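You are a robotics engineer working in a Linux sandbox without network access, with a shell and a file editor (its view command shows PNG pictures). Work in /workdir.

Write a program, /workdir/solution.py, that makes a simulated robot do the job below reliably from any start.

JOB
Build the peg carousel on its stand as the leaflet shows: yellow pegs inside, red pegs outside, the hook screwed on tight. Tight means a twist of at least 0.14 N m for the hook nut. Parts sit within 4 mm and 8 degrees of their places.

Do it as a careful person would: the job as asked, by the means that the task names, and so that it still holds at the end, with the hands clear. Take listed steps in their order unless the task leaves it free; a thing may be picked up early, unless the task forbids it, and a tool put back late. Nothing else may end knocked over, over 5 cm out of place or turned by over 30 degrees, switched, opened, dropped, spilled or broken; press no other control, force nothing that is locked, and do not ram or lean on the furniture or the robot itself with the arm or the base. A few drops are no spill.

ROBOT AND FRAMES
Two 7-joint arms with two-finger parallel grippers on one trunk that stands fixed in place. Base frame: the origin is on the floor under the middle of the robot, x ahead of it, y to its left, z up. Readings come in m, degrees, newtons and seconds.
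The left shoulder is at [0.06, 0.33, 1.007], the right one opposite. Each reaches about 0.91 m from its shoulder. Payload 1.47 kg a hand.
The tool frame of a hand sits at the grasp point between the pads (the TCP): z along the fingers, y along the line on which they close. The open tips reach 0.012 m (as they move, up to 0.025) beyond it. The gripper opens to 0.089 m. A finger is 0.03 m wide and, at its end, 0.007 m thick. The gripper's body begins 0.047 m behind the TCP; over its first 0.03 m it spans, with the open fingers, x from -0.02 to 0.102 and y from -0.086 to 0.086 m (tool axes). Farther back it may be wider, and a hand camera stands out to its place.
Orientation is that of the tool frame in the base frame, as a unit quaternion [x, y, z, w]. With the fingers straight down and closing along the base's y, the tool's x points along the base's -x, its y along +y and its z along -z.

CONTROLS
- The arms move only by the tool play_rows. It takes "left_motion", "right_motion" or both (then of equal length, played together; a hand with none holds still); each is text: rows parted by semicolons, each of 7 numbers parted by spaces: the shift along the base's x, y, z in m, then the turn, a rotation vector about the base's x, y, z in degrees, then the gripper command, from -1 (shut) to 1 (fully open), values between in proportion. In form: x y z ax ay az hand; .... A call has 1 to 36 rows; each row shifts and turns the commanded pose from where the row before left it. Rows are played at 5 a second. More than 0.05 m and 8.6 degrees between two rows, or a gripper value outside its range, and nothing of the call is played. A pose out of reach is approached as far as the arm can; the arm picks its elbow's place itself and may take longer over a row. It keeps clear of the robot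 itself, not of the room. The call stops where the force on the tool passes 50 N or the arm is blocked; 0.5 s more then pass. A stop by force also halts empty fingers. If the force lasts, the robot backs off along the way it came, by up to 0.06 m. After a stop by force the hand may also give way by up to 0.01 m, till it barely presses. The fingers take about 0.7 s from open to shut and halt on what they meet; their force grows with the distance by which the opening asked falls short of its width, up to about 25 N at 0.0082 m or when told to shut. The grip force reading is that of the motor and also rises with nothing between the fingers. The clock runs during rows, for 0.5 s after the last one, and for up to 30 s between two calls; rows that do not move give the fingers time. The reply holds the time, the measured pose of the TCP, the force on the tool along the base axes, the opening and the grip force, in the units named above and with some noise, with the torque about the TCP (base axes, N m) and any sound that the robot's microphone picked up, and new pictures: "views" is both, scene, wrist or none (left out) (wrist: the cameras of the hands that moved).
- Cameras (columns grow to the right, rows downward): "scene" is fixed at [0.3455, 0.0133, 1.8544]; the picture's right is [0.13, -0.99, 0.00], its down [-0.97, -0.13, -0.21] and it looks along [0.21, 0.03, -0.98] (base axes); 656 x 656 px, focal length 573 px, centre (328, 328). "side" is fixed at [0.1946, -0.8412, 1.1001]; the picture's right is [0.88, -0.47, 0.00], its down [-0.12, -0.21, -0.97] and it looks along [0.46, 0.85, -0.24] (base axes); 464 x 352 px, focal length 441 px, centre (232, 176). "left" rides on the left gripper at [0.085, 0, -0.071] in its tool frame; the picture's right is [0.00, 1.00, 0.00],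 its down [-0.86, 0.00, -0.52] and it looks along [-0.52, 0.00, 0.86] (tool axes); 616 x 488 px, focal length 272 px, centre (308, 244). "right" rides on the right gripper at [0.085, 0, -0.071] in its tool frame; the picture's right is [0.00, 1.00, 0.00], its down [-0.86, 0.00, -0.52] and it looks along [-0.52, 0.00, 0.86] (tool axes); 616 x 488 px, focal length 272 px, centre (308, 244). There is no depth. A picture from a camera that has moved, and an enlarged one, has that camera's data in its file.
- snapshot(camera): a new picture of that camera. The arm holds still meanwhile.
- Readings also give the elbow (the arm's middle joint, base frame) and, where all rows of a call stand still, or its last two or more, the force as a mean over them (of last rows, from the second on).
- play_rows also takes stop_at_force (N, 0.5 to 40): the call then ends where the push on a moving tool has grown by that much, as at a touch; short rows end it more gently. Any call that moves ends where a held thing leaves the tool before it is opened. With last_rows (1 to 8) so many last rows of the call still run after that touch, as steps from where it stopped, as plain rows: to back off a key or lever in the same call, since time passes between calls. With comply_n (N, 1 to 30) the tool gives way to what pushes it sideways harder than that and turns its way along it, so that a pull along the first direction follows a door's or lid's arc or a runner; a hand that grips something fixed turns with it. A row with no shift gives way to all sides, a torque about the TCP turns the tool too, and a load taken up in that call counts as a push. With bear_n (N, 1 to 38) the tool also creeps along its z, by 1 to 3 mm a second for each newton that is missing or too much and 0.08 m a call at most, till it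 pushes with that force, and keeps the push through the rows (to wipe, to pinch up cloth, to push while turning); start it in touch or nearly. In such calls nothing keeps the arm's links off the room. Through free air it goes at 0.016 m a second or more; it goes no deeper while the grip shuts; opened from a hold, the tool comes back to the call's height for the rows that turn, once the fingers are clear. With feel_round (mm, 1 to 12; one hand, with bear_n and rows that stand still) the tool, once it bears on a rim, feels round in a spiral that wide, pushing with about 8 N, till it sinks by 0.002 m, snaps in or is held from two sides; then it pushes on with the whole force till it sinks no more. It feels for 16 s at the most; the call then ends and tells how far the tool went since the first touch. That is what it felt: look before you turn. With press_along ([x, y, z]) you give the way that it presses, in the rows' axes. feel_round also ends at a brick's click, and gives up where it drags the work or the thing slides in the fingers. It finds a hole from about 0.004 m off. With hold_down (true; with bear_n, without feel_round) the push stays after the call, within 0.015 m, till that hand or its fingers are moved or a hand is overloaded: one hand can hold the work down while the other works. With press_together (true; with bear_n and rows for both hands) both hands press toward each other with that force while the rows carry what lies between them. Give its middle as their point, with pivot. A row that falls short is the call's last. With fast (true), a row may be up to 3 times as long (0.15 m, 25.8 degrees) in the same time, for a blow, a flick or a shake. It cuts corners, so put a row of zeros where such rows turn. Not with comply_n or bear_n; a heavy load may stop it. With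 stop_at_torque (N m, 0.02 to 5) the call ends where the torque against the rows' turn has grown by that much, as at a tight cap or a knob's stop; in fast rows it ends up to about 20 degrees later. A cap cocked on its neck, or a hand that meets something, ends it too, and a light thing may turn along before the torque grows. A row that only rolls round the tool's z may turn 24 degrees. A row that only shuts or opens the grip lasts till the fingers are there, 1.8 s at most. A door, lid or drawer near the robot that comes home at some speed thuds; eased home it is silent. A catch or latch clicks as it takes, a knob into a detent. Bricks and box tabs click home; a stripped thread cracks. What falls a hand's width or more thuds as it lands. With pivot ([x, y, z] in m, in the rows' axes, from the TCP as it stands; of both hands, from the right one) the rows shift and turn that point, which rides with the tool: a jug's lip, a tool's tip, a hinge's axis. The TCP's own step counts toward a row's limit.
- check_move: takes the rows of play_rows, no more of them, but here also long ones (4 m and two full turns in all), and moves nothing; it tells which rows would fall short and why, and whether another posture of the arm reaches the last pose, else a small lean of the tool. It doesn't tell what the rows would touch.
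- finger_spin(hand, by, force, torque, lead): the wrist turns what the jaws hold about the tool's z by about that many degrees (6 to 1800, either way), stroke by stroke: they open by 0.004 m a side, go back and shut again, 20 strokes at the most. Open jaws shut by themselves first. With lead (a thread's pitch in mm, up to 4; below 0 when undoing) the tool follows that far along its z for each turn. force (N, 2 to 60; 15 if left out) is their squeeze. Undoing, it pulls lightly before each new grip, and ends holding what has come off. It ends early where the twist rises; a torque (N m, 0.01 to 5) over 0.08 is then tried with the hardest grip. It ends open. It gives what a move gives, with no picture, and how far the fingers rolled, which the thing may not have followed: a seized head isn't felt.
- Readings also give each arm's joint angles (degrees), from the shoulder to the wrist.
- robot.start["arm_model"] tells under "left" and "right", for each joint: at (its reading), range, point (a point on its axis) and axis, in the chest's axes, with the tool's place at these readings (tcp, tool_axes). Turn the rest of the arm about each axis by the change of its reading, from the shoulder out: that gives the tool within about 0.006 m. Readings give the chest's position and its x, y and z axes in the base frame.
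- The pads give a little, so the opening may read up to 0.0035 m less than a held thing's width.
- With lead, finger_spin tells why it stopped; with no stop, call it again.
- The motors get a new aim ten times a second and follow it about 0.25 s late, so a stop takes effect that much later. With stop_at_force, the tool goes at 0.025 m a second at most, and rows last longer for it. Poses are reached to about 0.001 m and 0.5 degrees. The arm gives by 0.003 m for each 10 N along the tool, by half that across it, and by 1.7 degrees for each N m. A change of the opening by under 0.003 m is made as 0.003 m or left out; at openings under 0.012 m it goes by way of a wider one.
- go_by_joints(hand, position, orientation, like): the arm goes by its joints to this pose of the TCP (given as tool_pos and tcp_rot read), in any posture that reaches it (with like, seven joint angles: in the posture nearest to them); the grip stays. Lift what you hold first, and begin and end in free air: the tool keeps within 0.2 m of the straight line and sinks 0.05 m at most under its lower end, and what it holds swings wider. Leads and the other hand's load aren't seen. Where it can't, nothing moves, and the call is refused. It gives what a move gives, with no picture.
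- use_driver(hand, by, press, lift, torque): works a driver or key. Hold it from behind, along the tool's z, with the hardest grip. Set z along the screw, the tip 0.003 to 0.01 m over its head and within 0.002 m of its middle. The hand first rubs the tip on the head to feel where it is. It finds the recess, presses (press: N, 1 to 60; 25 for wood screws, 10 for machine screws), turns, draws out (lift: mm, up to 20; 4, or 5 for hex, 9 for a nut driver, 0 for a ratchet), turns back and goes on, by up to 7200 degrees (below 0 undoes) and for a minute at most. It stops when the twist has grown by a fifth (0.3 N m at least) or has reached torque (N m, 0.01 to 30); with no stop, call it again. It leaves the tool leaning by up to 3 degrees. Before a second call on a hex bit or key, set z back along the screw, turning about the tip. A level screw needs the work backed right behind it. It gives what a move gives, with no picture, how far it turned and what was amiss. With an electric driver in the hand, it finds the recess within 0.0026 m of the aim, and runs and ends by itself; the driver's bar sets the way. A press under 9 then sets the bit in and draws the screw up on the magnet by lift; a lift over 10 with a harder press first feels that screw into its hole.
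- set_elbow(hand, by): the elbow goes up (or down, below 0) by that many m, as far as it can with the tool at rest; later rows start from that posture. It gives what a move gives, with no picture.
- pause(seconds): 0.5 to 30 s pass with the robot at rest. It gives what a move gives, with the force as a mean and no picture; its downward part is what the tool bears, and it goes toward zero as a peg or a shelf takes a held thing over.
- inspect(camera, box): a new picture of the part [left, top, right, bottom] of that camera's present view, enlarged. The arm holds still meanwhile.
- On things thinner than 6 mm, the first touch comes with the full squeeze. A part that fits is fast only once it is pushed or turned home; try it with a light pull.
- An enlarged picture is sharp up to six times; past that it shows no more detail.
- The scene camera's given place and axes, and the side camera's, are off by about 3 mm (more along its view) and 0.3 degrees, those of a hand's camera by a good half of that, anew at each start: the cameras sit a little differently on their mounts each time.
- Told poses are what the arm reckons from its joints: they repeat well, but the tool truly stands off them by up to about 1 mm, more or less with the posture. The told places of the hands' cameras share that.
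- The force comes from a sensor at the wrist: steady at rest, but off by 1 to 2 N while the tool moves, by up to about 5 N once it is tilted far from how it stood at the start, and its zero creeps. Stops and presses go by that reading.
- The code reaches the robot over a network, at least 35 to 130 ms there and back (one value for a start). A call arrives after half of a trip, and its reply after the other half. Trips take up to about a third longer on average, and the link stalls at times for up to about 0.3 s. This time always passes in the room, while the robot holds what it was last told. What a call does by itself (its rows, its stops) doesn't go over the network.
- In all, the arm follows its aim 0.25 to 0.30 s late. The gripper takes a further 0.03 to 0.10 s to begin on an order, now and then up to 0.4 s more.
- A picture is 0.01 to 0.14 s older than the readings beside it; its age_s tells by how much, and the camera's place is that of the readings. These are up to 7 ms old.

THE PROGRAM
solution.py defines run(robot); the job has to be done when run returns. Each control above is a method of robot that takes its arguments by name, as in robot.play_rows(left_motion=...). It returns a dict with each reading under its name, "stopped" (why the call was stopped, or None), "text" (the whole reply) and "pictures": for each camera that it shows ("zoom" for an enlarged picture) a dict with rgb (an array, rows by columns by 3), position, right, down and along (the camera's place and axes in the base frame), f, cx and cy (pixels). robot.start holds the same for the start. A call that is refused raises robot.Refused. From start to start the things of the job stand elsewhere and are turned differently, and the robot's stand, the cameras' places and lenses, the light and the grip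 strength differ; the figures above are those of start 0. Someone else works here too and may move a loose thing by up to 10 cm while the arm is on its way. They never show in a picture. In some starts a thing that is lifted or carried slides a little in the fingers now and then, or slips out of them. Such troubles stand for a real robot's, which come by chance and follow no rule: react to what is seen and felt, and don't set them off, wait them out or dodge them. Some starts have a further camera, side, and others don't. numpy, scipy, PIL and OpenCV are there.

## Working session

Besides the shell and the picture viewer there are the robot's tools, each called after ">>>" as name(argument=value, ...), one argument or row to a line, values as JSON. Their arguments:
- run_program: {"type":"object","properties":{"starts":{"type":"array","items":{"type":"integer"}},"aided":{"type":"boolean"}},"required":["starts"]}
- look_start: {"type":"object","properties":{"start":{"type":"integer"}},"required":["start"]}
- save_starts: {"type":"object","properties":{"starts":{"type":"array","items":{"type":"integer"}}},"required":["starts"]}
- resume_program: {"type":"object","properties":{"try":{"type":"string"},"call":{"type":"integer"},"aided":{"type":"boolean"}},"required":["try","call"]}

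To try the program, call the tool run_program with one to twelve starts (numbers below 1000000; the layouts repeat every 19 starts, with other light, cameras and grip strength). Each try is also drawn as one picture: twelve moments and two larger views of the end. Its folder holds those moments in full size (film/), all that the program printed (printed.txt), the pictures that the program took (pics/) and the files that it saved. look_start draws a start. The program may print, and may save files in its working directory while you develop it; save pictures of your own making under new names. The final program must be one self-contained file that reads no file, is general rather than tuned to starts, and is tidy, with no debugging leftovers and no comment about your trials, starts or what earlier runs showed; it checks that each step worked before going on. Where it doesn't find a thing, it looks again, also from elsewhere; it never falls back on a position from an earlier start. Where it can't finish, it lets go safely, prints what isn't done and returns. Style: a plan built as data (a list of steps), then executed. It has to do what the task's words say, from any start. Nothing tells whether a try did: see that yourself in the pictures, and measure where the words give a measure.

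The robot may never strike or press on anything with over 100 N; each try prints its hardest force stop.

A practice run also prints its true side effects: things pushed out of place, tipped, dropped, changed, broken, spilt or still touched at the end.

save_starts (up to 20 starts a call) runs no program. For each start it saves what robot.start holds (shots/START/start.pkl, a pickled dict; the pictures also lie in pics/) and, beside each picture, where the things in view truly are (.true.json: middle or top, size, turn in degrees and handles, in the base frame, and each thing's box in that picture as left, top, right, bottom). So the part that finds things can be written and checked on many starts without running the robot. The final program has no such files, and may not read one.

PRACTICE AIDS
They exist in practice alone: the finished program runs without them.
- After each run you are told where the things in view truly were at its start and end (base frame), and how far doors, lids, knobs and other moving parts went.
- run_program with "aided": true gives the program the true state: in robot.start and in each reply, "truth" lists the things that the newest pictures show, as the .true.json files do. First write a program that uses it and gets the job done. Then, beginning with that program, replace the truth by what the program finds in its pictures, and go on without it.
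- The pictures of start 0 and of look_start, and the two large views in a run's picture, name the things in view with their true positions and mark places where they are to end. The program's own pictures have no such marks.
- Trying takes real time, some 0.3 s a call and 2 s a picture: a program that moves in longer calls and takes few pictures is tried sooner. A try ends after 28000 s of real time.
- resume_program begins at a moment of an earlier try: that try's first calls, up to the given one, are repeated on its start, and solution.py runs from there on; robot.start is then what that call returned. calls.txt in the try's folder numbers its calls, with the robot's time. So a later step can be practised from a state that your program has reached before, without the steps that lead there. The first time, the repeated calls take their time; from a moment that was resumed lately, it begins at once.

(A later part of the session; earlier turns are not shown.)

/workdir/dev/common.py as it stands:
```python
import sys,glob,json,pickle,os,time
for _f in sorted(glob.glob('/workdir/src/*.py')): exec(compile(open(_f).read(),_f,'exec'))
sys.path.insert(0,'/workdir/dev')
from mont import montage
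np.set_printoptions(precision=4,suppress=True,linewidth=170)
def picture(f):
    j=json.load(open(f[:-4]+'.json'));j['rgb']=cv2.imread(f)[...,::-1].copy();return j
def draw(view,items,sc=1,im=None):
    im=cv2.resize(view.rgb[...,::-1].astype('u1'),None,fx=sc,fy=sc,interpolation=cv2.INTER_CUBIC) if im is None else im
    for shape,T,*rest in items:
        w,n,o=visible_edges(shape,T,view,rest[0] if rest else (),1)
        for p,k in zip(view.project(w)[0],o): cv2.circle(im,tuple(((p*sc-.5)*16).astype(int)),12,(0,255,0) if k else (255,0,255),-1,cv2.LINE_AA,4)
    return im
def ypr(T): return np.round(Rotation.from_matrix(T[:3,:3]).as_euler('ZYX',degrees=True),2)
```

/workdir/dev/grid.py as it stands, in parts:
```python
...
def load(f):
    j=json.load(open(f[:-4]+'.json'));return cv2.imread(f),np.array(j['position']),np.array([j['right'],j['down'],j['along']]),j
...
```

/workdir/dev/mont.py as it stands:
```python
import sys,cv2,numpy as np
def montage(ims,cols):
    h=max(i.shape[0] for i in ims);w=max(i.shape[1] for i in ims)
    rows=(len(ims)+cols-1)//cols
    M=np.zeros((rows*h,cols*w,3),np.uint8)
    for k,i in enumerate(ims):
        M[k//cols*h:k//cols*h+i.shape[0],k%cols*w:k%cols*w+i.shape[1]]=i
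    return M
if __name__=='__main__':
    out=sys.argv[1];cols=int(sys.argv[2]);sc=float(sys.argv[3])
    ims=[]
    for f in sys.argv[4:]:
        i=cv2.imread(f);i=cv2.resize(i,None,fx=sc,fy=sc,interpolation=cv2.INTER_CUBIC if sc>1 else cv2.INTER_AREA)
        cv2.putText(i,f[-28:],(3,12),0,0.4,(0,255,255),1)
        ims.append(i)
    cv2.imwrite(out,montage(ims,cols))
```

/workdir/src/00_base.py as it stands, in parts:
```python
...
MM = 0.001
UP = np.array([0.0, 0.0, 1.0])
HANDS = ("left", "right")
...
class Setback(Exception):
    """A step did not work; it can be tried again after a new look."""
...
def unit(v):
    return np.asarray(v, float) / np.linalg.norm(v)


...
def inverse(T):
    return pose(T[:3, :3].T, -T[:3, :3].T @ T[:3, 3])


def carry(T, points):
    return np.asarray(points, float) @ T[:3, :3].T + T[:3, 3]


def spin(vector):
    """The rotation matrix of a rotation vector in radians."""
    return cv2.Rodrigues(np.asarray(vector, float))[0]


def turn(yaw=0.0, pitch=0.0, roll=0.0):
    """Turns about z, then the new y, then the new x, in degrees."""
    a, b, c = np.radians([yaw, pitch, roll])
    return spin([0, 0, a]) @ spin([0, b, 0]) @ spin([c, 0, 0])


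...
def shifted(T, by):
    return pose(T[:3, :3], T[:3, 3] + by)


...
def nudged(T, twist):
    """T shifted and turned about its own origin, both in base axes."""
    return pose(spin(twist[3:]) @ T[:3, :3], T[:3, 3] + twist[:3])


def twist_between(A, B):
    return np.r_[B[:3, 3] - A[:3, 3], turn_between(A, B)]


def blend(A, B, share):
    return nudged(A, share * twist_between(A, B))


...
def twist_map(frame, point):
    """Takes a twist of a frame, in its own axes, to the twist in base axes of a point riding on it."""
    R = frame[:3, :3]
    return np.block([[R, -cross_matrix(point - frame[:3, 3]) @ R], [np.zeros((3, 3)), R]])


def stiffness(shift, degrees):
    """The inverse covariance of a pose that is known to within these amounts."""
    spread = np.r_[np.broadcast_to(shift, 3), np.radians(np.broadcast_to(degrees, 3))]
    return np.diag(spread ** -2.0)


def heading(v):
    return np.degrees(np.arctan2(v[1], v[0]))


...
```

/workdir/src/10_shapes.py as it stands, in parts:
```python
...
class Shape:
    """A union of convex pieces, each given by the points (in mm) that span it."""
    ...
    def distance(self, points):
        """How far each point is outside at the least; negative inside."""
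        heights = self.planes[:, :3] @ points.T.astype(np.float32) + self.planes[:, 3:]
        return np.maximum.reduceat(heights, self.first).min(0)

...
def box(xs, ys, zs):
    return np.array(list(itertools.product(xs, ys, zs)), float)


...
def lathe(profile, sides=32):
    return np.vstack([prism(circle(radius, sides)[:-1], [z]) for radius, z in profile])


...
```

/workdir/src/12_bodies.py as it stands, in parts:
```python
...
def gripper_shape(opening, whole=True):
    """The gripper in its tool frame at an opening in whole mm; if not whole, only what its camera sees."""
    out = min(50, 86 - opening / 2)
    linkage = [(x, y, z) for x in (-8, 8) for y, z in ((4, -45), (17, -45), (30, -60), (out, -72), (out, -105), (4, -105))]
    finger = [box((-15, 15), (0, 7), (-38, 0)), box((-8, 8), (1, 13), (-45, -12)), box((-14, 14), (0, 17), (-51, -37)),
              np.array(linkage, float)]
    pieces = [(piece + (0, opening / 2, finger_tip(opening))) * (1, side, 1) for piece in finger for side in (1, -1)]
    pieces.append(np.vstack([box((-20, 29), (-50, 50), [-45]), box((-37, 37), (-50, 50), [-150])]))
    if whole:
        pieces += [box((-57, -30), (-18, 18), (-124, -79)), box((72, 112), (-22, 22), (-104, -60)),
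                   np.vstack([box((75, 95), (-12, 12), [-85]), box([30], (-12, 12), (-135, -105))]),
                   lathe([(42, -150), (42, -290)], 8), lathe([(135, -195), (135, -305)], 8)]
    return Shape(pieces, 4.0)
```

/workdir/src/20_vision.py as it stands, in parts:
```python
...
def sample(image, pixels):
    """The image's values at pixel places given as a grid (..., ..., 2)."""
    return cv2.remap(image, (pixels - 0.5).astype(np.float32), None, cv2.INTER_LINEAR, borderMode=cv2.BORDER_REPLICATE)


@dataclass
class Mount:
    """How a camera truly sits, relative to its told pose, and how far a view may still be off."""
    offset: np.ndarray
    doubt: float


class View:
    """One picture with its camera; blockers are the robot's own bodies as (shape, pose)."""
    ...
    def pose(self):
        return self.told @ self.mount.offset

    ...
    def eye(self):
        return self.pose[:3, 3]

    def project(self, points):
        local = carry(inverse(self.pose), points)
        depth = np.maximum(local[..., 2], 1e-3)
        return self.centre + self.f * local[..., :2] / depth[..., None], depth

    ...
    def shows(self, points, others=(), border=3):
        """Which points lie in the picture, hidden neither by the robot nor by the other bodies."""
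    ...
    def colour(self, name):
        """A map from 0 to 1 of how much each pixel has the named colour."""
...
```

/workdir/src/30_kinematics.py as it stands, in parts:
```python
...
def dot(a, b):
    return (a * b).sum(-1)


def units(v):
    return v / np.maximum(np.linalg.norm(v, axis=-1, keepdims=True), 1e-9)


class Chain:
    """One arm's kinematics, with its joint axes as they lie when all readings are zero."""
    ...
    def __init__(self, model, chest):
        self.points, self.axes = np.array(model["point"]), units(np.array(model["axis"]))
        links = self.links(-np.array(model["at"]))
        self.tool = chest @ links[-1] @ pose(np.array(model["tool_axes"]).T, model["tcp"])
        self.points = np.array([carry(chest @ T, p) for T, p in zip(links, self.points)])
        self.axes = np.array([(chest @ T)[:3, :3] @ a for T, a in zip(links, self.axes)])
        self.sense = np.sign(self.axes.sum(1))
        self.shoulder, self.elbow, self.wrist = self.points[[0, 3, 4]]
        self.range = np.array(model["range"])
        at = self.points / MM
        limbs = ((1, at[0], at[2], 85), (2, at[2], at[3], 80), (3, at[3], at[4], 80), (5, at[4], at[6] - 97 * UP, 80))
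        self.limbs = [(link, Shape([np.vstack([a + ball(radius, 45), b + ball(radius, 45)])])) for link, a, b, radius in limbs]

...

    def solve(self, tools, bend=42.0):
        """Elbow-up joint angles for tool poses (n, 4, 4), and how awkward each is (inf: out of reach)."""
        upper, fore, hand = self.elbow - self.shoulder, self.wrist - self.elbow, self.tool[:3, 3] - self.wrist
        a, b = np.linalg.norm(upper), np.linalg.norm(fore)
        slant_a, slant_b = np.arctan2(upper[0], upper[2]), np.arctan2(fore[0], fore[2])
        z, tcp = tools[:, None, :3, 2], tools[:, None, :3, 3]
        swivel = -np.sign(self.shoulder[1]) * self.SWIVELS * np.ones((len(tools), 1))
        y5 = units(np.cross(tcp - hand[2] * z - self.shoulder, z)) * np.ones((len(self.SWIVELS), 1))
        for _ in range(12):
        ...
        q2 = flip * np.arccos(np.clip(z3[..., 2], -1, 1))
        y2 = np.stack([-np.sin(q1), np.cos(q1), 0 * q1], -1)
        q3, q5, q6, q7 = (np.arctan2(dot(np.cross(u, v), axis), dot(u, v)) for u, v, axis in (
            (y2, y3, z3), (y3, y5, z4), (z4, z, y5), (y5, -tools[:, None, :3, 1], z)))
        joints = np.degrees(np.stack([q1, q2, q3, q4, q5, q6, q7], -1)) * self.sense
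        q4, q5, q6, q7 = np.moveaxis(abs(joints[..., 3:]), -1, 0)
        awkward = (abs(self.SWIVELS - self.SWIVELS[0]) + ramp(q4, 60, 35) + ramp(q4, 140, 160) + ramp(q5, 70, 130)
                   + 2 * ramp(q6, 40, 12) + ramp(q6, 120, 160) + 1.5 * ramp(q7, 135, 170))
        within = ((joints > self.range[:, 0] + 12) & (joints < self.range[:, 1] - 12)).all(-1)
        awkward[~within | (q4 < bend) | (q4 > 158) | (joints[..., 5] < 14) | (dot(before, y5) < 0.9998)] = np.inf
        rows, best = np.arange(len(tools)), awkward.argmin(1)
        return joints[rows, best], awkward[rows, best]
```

View /workdir/dev/m0.png

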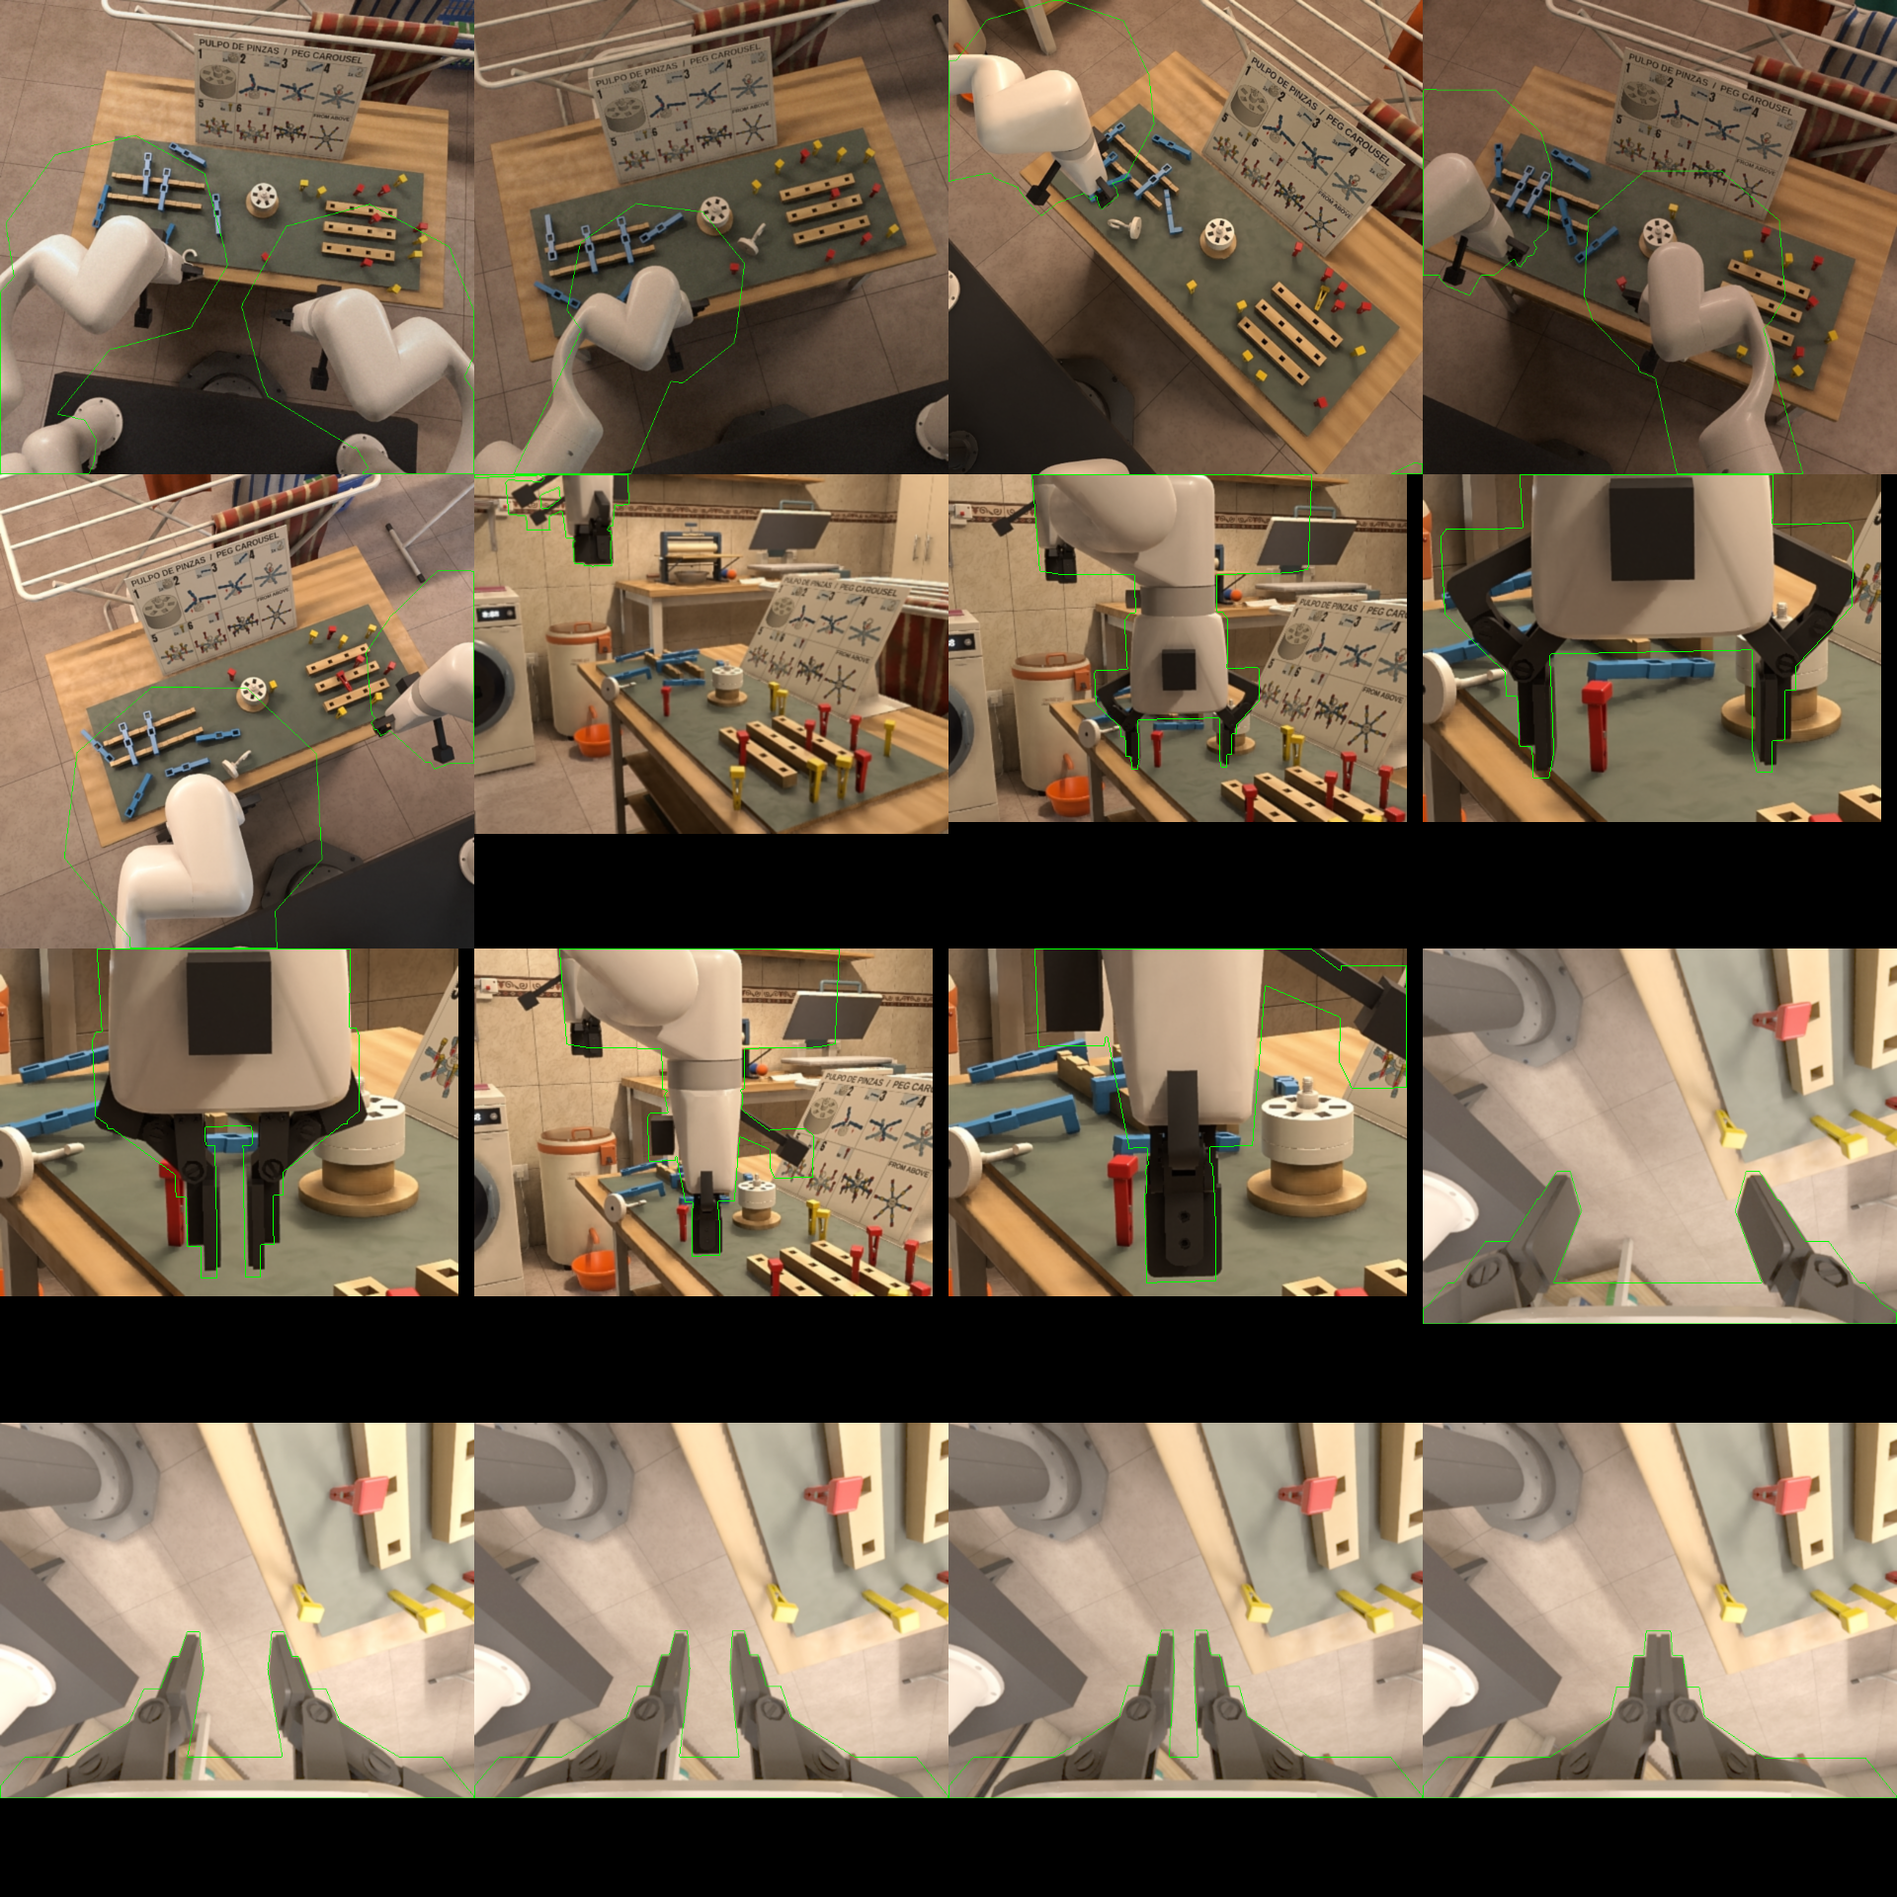

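```bash
cd /workdir && python - <<'E'
s=open('/workdir/src/12_bodies.py').read()
s=s.replace("lathe([(42, -150), (42, -290)], 8), lathe([(135, -195), (135, -305)], 8)]","lathe([(44, -150), (56, -290)], 8)]")
s+='''

def rails_shape(long=129.0, apart=29.3, half=6.4, high=26.0):
    """The rack for the arms. Origin in the middle of its top; y along its two rails."""
    return Shape([box((x - half, x + half), (-long, long), (-high, 0)) for x in (-apart, apart)])


def blocks_shape(long=96.0, apart=58.2, half=13.2, high=18.0):
    """The rack for the pegs. Origin in the middle of its top; y along its three blocks."""
    return Shape([box((x - half, x + half), (-long, long), (-high, 0)) for x in (-apart, 0, apart)])
'''
open('/workdir/src/12_bodies.py','w').write(s)
s=open('/workdir/src/30_kinematics.py').read()
s=s.replace("(3, at[3], at[4], 80), (5, at[4], at[6] - 97 * UP, 80))","(3, at[3], at[4], 100), (5, at[4], at[6] - 97 * UP, 70))")
s=s.replace("def solve(self, tools, bend=42.0):","def solve(self, tools, margin=12.0):")
s=s.replace('''        within = ((joints > self.range[:, 0] + 12) & (joints < self.range[:, 1] - 12)).all(-1)
        awkward[~within | (q4 < bend) | (q4 > 158) | (joints[..., 5] < 14) | (dot(before, y5) < 0.9998)] = np.inf
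''','''        within = ((joints > self.range[:, 0] + margin) & (joints < self.range[:, 1] - margin)).all(-1)
        within &= (q4 > 34 + margin / 2) & (q4 < 164 - margin / 2) & (joints[..., 5] > 8 + margin / 2)
        awkward[~within | (dot(before, y5) < 0.9998)] = np.inf
''')
open('/workdir/src/30_kinematics.py','w').write(s)
E
cat > src/40_clutter.py <<'E'


# ---------------------------------------------------------------- keeping clear

class Clutter:
    """Bodies to keep clear of, as (shape, pose), and the ground as a function of points."""

    def __init__(self, bodies, ground):
        self.ground = ground
        points = np.vstack([carry(T, shape.cloud) for shape, T in bodies] or [np.zeros((0, 3))])
        self.points = points[np.argsort(points[:, 2])].astype(np.float32)
        self.heights = self.points[:, 2].copy()

    def gap(self, shape, T, most=0.02):
        """The least distance between the shape at pose T and the clutter, told up to the given amount."""
        corners = carry(T, shape.corners)
        most = min(most, (corners[:, 2] - self.ground(corners)).min())
        low, high = corners.min(0) - max(most, 0), corners.max(0) + max(most, 0)
        near = self.points[slice(*np.searchsorted(self.heights, np.float32([low[2], high[2]])))]
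        near = near[(near[:, 0] > low[0]) & (near[:, 0] < high[0]) & (near[:, 1] > low[1]) & (near[:, 1] < high[1])]
        return min(most, shape.distance(carry(inverse(T), near)).min()) if len(near) else most


def sweep(A, B, turns=0, step=0.02, degrees=4.0):
    """Tool poses on the straight way from A to B, rolling by so many extra turns about the tool's z."""
    across = np.cross(A[:3, 2], B[:3, 2])
    swing = units(across) * np.arctan2(np.linalg.norm(across), A[:3, 2] @ B[:3, 2])
    rest = (spin(swing) @ A[:3, :3]).T @ B[:3, :3]
    roll = heading(rest[:, 0]) + 360 * turns
    shift = B[:3, 3] - A[:3, 3]
    count = 1 + int(max(np.linalg.norm(shift) / step, np.hypot(roll, np.degrees(np.linalg.norm(swing))) / degrees))
    return [pose(spin(swing * s) @ A[:3, :3] @ turn(roll * s), A[:3, 3] + shift * s) for s in np.arange(1, count + 1) / count]


def eased(path):
    """Rows along a finely sampled path: two samples a row, but slower at both ends."""
    last = len(path) - 1
    count = int(np.ceil(last / 2)) + 2
    speeds = np.minimum(1, np.minimum(np.arange(count) + 0.7, np.arange(count)[::-1] + 0.35) / 2)
    places = np.cumsum(speeds) / speeds.sum() * last
    while np.diff(places, prepend=0).max() > 2.1:
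        speeds = np.insert(speeds, len(speeds) // 2, speeds.max())
        places = np.cumsum(speeds) / speeds.sum() * last
    index = np.minimum(places.astype(int), last - 1)
    return [blend(path[k], path[k + 1], at - k) for k, at in zip(index, places)]
E
cat > src/50_robot.py <<'E'


# ---------------------------------------------------------------- the robot

FULL_OPENING = 0.089
HAND_CAMERA = pose(np.column_stack([(0, 1, 0), unit([-0.8563, 0, -0.5165]), unit([-0.5165, 0, 0.8563])]), (0.085, 0, -0.071))


def facing(yaw, pitch=0.0):
    """A tool orientation: its camera on the side of this heading, its fingers tipped that way by the pitch."""
    return turn(yaw, -pitch, 180)


class Camera:
    def __init__(self, rig, name, doubt, spread):
        self.rig, self.name, self.mount = rig, name, Mount(np.eye(4), doubt, spread)
        self.first = rig.robot.start["pictures"][name]

    def whole(self):
        """The camera's present field of view, without a new picture."""
        view = View(dict(self.first, rgb=np.zeros((8, 8, 3))), self.mount, self.rig.blockers(self.name))
        view.size = 2 * view.centre
        if self.name in HANDS:
            view.told = self.rig.hands[self.name].tool @ HAND_CAMERA
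        return view

    def take(self, middle, zoom):
        size = np.array([self.first["cx"], self.first["cy"]]) * 2
        extent = size / np.clip(zoom, 1, 6)
        corner = np.clip(middle - extent / 2, 0, size - extent)
        reply = self.rig.call("inspect", camera=self.name, box=[int(round(v)) for v in (*corner, *(corner + extent))])
        return View(reply["pictures"]["zoom"], self.mount, self.rig.blockers(self.name))

    def look(self, points, margin=0.012, tiles=1):
        """New enlarged pictures that together cover the points: up to so many tiles each way."""
        view = self.whole()
        pixels, depth = view.project(points)
        inside = view.shows(points)
        if not inside.any():
            return []
        pad = margin * view.f / depth[inside].min()
        low, high = np.maximum(pixels[inside].min(0) - pad, 0), np.minimum(pixels[inside].max(0) + pad, view.size)
        zoom = tiles / ((high - low) / view.size).max()
        extent = view.size / min(zoom, 6)
        counts = np.ceil((high - low) / extent - 1e-6).astype(int)
        middles = [low + (high - low) * (np.array(cell) + 0.5) / counts for cell in np.ndindex(*counts)]
        return [self.take(middle, zoom) for middle in middles if (abs(pixels[inside] - middle) < extent / 2).all(1).any()]


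class Hand:
    """One arm with its gripper and camera; load is the part that it holds, at pose grip in the tool frame."""

    def __init__(self, rig, name):
        start = rig.robot.start
        self.rig, self.name = rig, name
        self.chain = Chain(start["arm_model"][name], pose(np.array(start["chest axes"]).T, start["chest position"]))
        self.camera = Camera(rig, name, 0.5 * MM, stiffness(2 * MM, 0.2))
        self.asked = FULL_OPENING
        self.load, self.grip = None, None

    def reading(self, name):
        return np.array(self.rig.readings[f"{self.name}_{name}"])

    @property
    def tool(self):
        return pose(Rotation.from_quat(self.reading("tcp_rot")).as_matrix(), self.reading("tool_pos"))

    @property
    def shape(self):
        return gripper_shape(int(round(self.reading("opening") / MM)))

    def gap(self, clutter, T, most=0.02):
        """The room that the gripper and its load would have at tool pose T."""
        most = clutter.gap(self.shape, T, most)
        return clutter.gap(self.load.kind.shape, T @ self.grip, most) if self.load else most

    def play(self, poses, opening=None, **options):
        """One row to each pose; returns why the arm stopped early, if it did."""
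        self.asked = self.asked if opening is None else np.clip(opening, 0, FULL_OPENING)
        steps = [twist_between(A, B) for A, B in zip([self.tool, *poses], poses)] or [np.zeros(6)]
        rows = [" ".join(f"{v:.5f}" for v in (*s[:3], *np.degrees(s[3:]), 2 * self.asked / FULL_OPENING - 1)) for s in steps]
        for first in range(0, len(rows), 36):
            stopped = self.rig.call("play_rows", **{f"{self.name}_motion": ";".join(rows[first:first + 36])}, **options)["stopped"]
            if self.load:
                self.load.pose = self.tool @ self.grip
            if stopped:
                return stopped
        return None

    def move(self, *goals, step=0.02, **options):
        """Goes along straight lines through the goals."""
        path = [self.tool]
        for goal in goals:
            path += sweep(path[-1], goal, step=step)
        return self.play(eased(path), **options)

    def open(self, opening):
        self.play([], opening)

    def can_follow(self, path):
        joints, awkward = self.chain.solve(np.array(path), margin=3)
        rolls = np.r_[self.reading("joint angles")[6], joints[:, 6]]
        return np.isfinite(awkward[2:]).all() and abs(np.diff(rolls)).max() < 90

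    def route(self, goal, clutter, margin=0.015):
        """The lowest way to the goal, up, across and down, that the arm can follow with room to spare."""
        start = self.tool
        ends = [(T[:3, 3], max(0.0, self.gap(clutter, T, margin))) for T in (start, goal)]

        def clear(T):
            wanted = min(margin, *(0.7 * gap - MM + 0.1 * np.linalg.norm(T[:3, 3] - end) for end, gap in ends))
            return self.gap(clutter, T, margin) >= wanted

        def aloft(T, height, back):
            inward = units((self.chain.shoulder - T[:3, 3]) * (1, 1, 0))
            return shifted(T, UP * max(0, height - T[2, 3]) + back * inward)

        lowest = min(start[2, 3], goal[2, 3])
        for back, rise in itertools.product((0, 0.04, 0.1, -0.06), np.arange(0, 0.25, 0.03)):
            up, down = aloft(start, lowest + rise, back), aloft(goal, lowest + rise, back)
            for turns in (0, 1, -1):
                legs = ((start, up, 0), (up, down, turns), (down, goal, 0))
                path = [start] + [T for A, B, n in legs if A is up or not np.allclose(A, B) for T in sweep(A, B, n)]
                if self.can_follow(path):
                    if all(map(clear, path[1:])):
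                        return path
                    break
        return None

    def travel(self, goal, clutter, opening=None):
        path = self.route(goal, clutter)
        if path is None:
            raise Setback(f"the {self.name} arm has no free way")
        stopped = self.play(eased(path) + [goal], opening)
        if stopped:
            raise Setback(f"the {self.name} arm was stopped on its way: {stopped}")

    def swing(self, goal):
        """Goes by the joints into the posture that suits the goal best; tells whether it could."""
        joints = self.chain.solve(goal[None], margin=3)[0][0]
        try:
            self.rig.call("go_by_joints", hand=self.name, position=goal[:3, 3].tolist(), like=joints.tolist(),
                          orientation=Rotation.from_matrix(goal[:3, :3]).as_quat().tolist())
        except self.rig.robot.Refused:
            return False
        return True

    @property
    def rest(self):
        return pose(facing(0), self.chain.shoulder * (1, 1.55, 1) + (0.27, 0, 0))

    def vantage(self, target, way, distance, clutter):
        """A tool pose from which the camera sees the target, as nearly as may be from the given way."""
        tools = []
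        for yaw, pitch in itertools.product(range(0, 360, 15), range(-30, 51, 10)):
            camera = pose(facing(yaw, pitch)) @ HAND_CAMERA
            sight = camera[:3, :3] @ unit([0, -0.1, 1])
            tools.append((pose(facing(yaw, pitch), target - distance * sight - camera[:3, 3]), -sight @ way))
        tools, match = map(np.array, zip(*tools))
        joints, awkward = self.chain.solve(tools)
        cost = 4 * np.arccos(match.clip(-1, 1)) + awkward + abs(joints[:, 6] - self.reading("joint angles")[6]) / 400
        for k in np.argsort(cost)[:np.isfinite(cost).sum()]:
            if self.gap(clutter, tools[k]) >= 0.015:
                return tools[k]
        return None


class Rig:
    """The robot with its latest readings."""

    def __init__(self, robot):
        self.robot, self.readings = robot, dict(robot.start)
        self.hands = {name: Hand(self, name) for name in HANDS}
        self.scene = Camera(self, "scene", 1.0 * MM, stiffness((3 * MM, 3 * MM, 6 * MM), 0.3))

    def call(self, control, **arguments):
        reply = getattr(self.robot, control)(**arguments)
        self.readings.update(reply)
        return reply

    def blockers(self, camera):
        """The robot's bodies that may hide things from the named camera."""
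        bodies = []
        for name, hand in self.hands.items():
            if name == camera:
                bodies.append((gripper_shape(int(round(hand.reading("opening") / MM)), False), hand.tool))
            else:
                bodies += [(hand.shape, hand.tool), *hand.chain.bodies(hand.reading("joint angles"))]
        return bodies
E
python - <<'E'
s=open('/workdir/src/20_vision.py').read()
s=s.replace('''    """How a camera truly sits, relative to its told pose, and how far a view may still be off."""
    offset: np.ndarray
    doubt: float
''','''    """How a camera truly sits relative to its told pose, how far a view may still be off, and the offset's prior."""
    offset: np.ndarray
    doubt: float
    prior: np.ndarray = None
''').replace("@dataclass\nclass Mount","@dataclass(eq=False)\nclass Mount")
s+='''

def calibrate(fits):
    """Finds the cameras' mounts, and with them the things' poses, that make all the sightings agree best."""
    mounts = list(dict.fromkeys(s.view.mount for f in fits for s in f.sightings))
    size = 6 * (len(mounts) + len(fits))
    cell = {item: slice(6 * k, 6 * k + 6) for k, item in enumerate(mounts + fits)}
    total, pull = np.eye(size), np.zeros(size)
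    for mount in mounts:
        total[cell[mount], cell[mount]] += mount.prior
        pull[cell[mount]] -= mount.prior @ twist_between(np.eye(4), mount.offset)
    for f in fits:
        for s in f.sightings:
            slope = np.zeros((6, size))
            slope[:, cell[f]], slope[:, cell[s.view.mount]] = np.eye(6), -twist_map(s.view.pose, f.pose[:3, 3])
            tie = stiffness(0.5 * MM, 0.2)
            weight = tie - tie @ np.linalg.solve(s.information + tie, tie)
            total += slope.T @ weight @ slope
            pull += slope.T @ weight @ twist_between(f.pose, s.pose)
    step = np.linalg.solve(total, pull)
    for mount in mounts:
        mount.offset = mount.offset @ nudged(np.eye(4), step[cell[mount]])
    for f in fits:
        f.pose = nudged(f.pose, step[cell[f]])


def from_above(view, colour, middle, half, cell):
    """The colour map as seen from straight above, on the level of the middle, and the place of each cell."""
    xs, ys = (np.arange(-h, h, cell) + m for h, m in zip(half, middle))
    places = np.stack(np.broadcast_arrays(xs[:, None], ys, middle[2]), -1)
    return sample(view.colour(colour), view.project(places)[0]), places


def spot(covers, colour, view, middle, half, yaws, cell=2 * MM):
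    """Searches the level of the middle for a flat pattern, given as a test of points; returns pose and likeness."""
    covers, extent = covers
    chart, places = from_above(view, colour, middle, np.add(half, extent), cell)
    steps = [np.arange(-round(e / cell), round(e / cell) + 1) * cell for e in extent]
    grid = np.stack(np.broadcast_arrays(steps[0][:, None], steps[1], 0), -1)
    best = (-1, None)
    for yaw in yaws:
        pattern = covers(grid.reshape(-1, 3) @ turn(yaw)).reshape(grid.shape[:2]).astype(np.float32)
        likeness = cv2.matchTemplate(chart, cv2.GaussianBlur(pattern, (0, 0), 0.7), cv2.TM_CCOEFF_NORMED)
        at = np.unravel_index(likeness.argmax(), likeness.shape)
        if likeness[at] > best[0]:
            best = likeness[at], pose(turn(yaw), places[at] - grid[0, 0])
    return best[1], best[0]
'''
s=s.replace("@dataclass\nclass Fit","@dataclass(eq=False)\nclass Fit")
open('/workdir/src/20_vision.py','w').write(s)
E
cat > /tmp/a.py <<'E'
exec(open('/workdir/dev/common.py').read())
def hub_top(p):
    a=np.arctan2(p[:,1],p[:,0]);a=(a+np.pi/6)%(np.pi/3)-np.pi/6;r=np.hypot(p[:,0],p[:,1])/MM
    return (r<34)&~((abs(r*np.cos(a)-22)<6.4)&(abs(r*np.sin(a))<4.9))
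R,B=rails_shape(),blocks_shape()
M=Mount(np.eye(4),1e-3)
for s in range(19):
    d=pickle.load(open(f'shots/{s}/start.pkl','rb'));v=View(d['pictures']['scene'],M);t=time.time()
    H,l=spot((hub_top,(.045,.045)),'light',v,(.62,0,.82),(.25,.35),range(0,60,6))
    o=[]
    for sh,z,e in((R,.775,(.06,.15)),(B,.767,(.09,.115))):
        T,k=spot((lambda p:sh.distance(p-UP*MM)<0,e),'wood',v,(H[0,3],H[1,3],z),(.2,.45),range(-6,7,3))
        o.append((((T-H)[:2,3]*1000).round(),ypr(T)[0].item(),round(float(k),2)))
    m,pl=from_above(v,'mat',(H[0,3],H[1,3],.749),(.35,.65),.002)
    m=cv2.morphologyEx((m>.5).astype('u1'),cv2.MORPH_OPEN,np.ones((5,5)));n,lab,st,_=cv2.connectedComponentsWithStats(m);P=pl[lab==1+st[1:,4].argmax()]-H[:3,3]
    print(s,H[:2,3],ypr(H)[0],round(l,2),o,(P.min(0)[:2]*1000).round(),(P.max(0)[:2]*1000).round(),'%.1fs'%(time.time()-t))
E
python /tmp/a.py
```

```text
0 [ 0.685 -0.013] 30.0 0.89 [(array([-118.,  194.]), -3.0, 1.0), (array([ -50., -267.]), 0.0, 0.9)] [-350. -442.] [146. 648.] 0.1s
1 [0.679 0.043] 30.0 0.73 [(array([-128.,  206.]), -3.0, 1.0), (array([ -48., -267.]), 0.0, 0.91)] [-186. -438.] [146. 648.] 0.1s
2 [ 0.379 -0.245] 48.0 1.0 [(array([-128.,  198.]), 0.0, 0.97), (array([ 198., -131.]), 0.0, 0.52)] [  60. -300.] [348. 648.] 0.1s
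3 [0.581 0.043] 30.0 0.89 [(array([-10., 286.]), 0.0, 0.81), (array([ -46., -265.]), 0.0, 0.83)] [-184. -436.] [144. 438.] 0.1s
4 [0.681 0.039] 30.0 0.9 [(array([-124.,  280.]), -3.0, 1.0), (array([ -48., -267.]), 0.0, 0.89)] [-184. -440.] [146. 440.] 0.1s
5 [0.689 0.047] 30.0 0.9 [(array([-12., 288.]), 0.0, 0.67), (array([ -48., -267.]), 0.0, 0.85)] [-350. -438.] [146. 484.] 0.1s
6 [ 0.629 -0.059] 30.0 0.86 [(array([-12., 266.]), 0.0, 0.62), (array([ -46., -267.]), 0.0, 0.81)] [-248. -438.] [146. 648.] 0.1s
7 [0.627 0.085] 30.0 0.89 [(array([-112.,  186.]), -6.0, 1.0), (array([ -46., -269.]), 0.0, 0.82)] [-184. -440.] [144. 438.] 0.1s
8 [ 0.635 -0.007] 30.0 0.84 [(array([-122.,  194.]), -6.0, 1.0), (array([ -50., -269.]), 0.0, 0.82)] [-186. -440.] [146. 340.] 0.1s
9 [ 0.635 -0.009] 30.0 0.88 [(array([-120.,   -6.]), 0.0, 1.0), (array([ -50., -269.]), 0.0, 0.95)] [-188. -440.] [148. 444.] 0.1s
10 [ 0.629 -0.003] 30.0 0.91 [(array([-114.,  282.]), -3.0, 1.0), (array([ -48., -263.]), 0.0, 0.85)] [-184. -436.] [142. 438.] 0.1s
11 [0.583 0.049] 30.0 0.9 [(array([-114.,  274.]), 0.0, 1.0), (array([ -48., -267.]), 0.0, 0.91)] [-186. -440.] [144. 442.] 0.1s
12 [0.583 0.037] 30.0 0.89 [(array([-114.,  280.]), -6.0, 0.83), (array([ -48., -267.]), 0.0, 0.85)] [-186. -440.] [144. 440.] 0.1s
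13 [ 0.385 -0.265] 48.0 1.0 [(array([-168.,  270.]), 6.0, 0.23), (array([194., 429.]), 0.0, 0.36)] [106. 192.] [348. 648.] 0.1s
14 [0.675 0.043] 30.0 0.9 [(array([-120.,  102.]), -3.0, 1.0), (array([ -48., -263.]), 0.0, 0.85)] [-350. -650.] [144. 498.] 0.1s
15 [ 0.579 -0.061] 30.0 0.91 [(array([-112.,  200.]), -3.0, 1.0), (array([ -48., -267.]), 0.0, 0.9)] [-228. -440.] [146. 442.] 0.1s
16 [ 0.581 -0.007] 30.0 0.91 [(array([-114.,  208.]), -6.0, 1.0), (array([ -50., -265.]), 0.0, 0.89)] [-212. -438.] [144. 438.] 0.1s
17 [0.633 0.043] 30.0 0.89 [(array([-124.,  236.]), 0.0, 1.0), (array([ -48., -267.]), 0.0, 0.87)] [-188. -440.] [144. 444.] 0.1s
18 [ 0.577 -0.011] 30.0 0.89 [(array([120., -56.]), 0.0, 0.58), (array([ -50., -269.]), 0.0, 0.83)] [-186. -440.] [142. 438.] 0.1s
```

```bash
cd /workdir && df -h /workdir | tail -1 && python - <<'E'
s=open('/workdir/src/20_vision.py').read()
s=s.replace('''    steps = [np.arange(-round''','''    chart += 0.2 * (np.indices(chart.shape).sum(0) % 2)  # a fine chequer keeps blank stretches from matching
    steps = [np.arange(-round''')
open('/workdir/src/20_vision.py','w').write(s)
E
cat > /tmp/a.py <<'E'
exec(open('/workdir/dev/common.py').read())
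def hub_top(p):
    a=np.arctan2(p[:,1],p[:,0]);a=(a+np.pi/6)%(np.pi/3)-np.pi/6;r=np.hypot(p[:,0],p[:,1])/MM
    return (r<34)&~((abs(r*np.cos(a)-22)<6.4)&(abs(r*np.sin(a))<4.9))
R,B=rails_shape(),blocks_shape();MAT=Shape([box((-165,165),(-440,440),(-9,0))],3)
M=Mount(np.eye(4),1e-3);out=[]
for s in range(19):
    d=pickle.load(open(f'shots/{s}/start.pkl','rb'));v=View(d['pictures']['scene'],M);t=time.time()
    H,l=spot((hub_top,(.045,.045)),'light',v,(.62,0,.82),(.25,.35),range(0,60,6))
    o=[]
    for sh,z,e,c,hf in((R,.775,(.06,.15),'wood',(.15,.45)),(B,.767,(.09,.115),'wood',(.15,.45)),(MAT,.749,(.19,.47),'mat',(.1,.1))):
        T,k=spot((lambda p:sh.distance(p-UP*MM)<0,e),c,v,(H[0,3],H[1,3],z),hf,range(-6,7,3))
        o.append((((T-H)[:2,3]*1000).round().tolist(),ypr(T)[0].item(),round(float(k),2)))
    print(s,H[:2,3],ypr(H)[0],round(l,2),*o,'%.1fs'%(time.time()-t))
    for cam in('scene','side'):
      if s in(0,3,7,9,15,16) and cam in d['pictures']:
        v=View(d['pictures'][cam],M)
        P=T[:3,3]+np.array([(175,-211,-9),(175,211,-9),(175+102,211,270),(175+102,-211,270)])*MM
        im=v.rgb[...,::-1].astype('u1').copy();cv2.polylines(im,[v.project(P)[0].round().astype(int)],True,(0,255,0),1);out.append(im[:352,100:564] if cam=='scene' else im)
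cv2.imwrite('dev/m0.png',montage(out,4))
E
python /tmp/a.py
```

```text
/dev/vda        252G  1.6G   80G   2% /
0 [ 0.685 -0.013] 30.0 0.85 ([-16.0, 286.0], 0.0, 0.71) ([-50.0, -267.0], 0.0, 0.88) ([-20.0, -2.0], 0.0, 0.5) 0.1s
1 [0.679 0.043] 30.0 0.69 ([-12.0, 266.0], 0.0, 0.65) ([-48.0, -267.0], 0.0, 0.89) ([-20.0, 2.0], 0.0, 0.54) 0.1s
2 [ 0.681 -0.107] 30.0 0.86 ([-12.0, 274.0], 0.0, 0.6) ([-48.0, -269.0], 0.0, 0.83) ([-22.0, 0.0], 0.0, 0.59) 0.1s
3 [0.581 0.043] 30.0 0.86 ([-10.0, 286.0], 0.0, 0.79) ([-46.0, -265.0], 0.0, 0.81) ([-20.0, 0.0], 0.0, 0.61) 0.1s
4 [0.681 0.039] 30.0 0.86 ([-12.0, 284.0], 0.0, 0.69) ([-48.0, -267.0], 0.0, 0.87) ([-20.0, 0.0], 0.0, 0.6) 0.1s
5 [0.689 0.047] 30.0 0.86 ([-12.0, 288.0], 0.0, 0.65) ([-48.0, -267.0], 0.0, 0.83) ([-20.0, 2.0], 0.0, 0.49) 0.1s
6 [ 0.629 -0.059] 30.0 0.83 ([-12.0, 266.0], 0.0, 0.6) ([-46.0, -267.0], 0.0, 0.79) ([-22.0, 0.0], 0.0, 0.56) 0.1s
7 [0.627 0.085] 30.0 0.86 ([-8.0, 262.0], 0.0, 0.73) ([-46.0, -269.0], 0.0, 0.81) ([-20.0, -2.0], 0.0, 0.63) 0.1s
8 [ 0.635 -0.007] 30.0 0.8 ([-10.0, 278.0], 0.0, 0.64) ([-50.0, -269.0], 0.0, 0.8) ([-22.0, -2.0], 0.0, 0.52) 0.1s
9 [ 0.635 -0.009] 30.0 0.85 ([-12.0, 278.0], 0.0, 0.66) ([-50.0, -269.0], 0.0, 0.93) ([-22.0, 2.0], 0.0, 0.57) 0.1s
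10 [ 0.629 -0.003] 30.0 0.88 ([-10.0, 286.0], 0.0, 0.7) ([-48.0, -263.0], 0.0, 0.83) ([-22.0, 2.0], 0.0, 0.64) 0.1s
11 [0.583 0.049] 30.0 0.88 ([-12.0, 264.0], 0.0, 0.72) ([-48.0, -267.0], 0.0, 0.89) ([-22.0, 0.0], 0.0, 0.59) 0.1s
12 [0.583 0.037] 30.0 0.86 ([-10.0, 288.0], 0.0, 0.72) ([-48.0, -267.0], 0.0, 0.84) ([-22.0, 0.0], 0.0, 0.61) 0.1s
13 [ 0.673 -0.049] 30.0 0.68 ([-8.0, 286.0], 0.0, 0.58) ([22.0, 255.0], 0.0, 0.59) ([-20.0, 2.0], 0.0, 0.48) 0.1s
14 [0.675 0.043] 30.0 0.87 ([-10.0, 282.0], 0.0, 0.71) ([-48.0, -263.0], 0.0, 0.83) ([-20.0, 0.0], 0.0, 0.48) 0.1s
15 [ 0.579 -0.061] 30.0 0.88 ([-10.0, 282.0], 0.0, 0.78) ([-48.0, -267.0], 0.0, 0.88) ([-20.0, 0.0], 0.0, 0.59) 0.1s
16 [ 0.581 -0.007] 30.0 0.88 ([-10.0, 278.0], 0.0, 0.7) ([-50.0, -265.0], 0.0, 0.87) ([-20.0, 0.0], 0.0, 0.6) 0.1s
17 [0.633 0.043] 30.0 0.86 ([-12.0, 286.0], 0.0, 0.71) ([-48.0, -267.0], 0.0, 0.85) ([-22.0, 0.0], 0.0, 0.63) 0.1s
18 [ 0.577 -0.011] 30.0 0.86 ([120.0, -56.0], 0.0, 0.55) ([-50.0, -269.0], 0.0, 0.81) ([-22.0, 0.0], 0.0, 0.62) 0.1s
```

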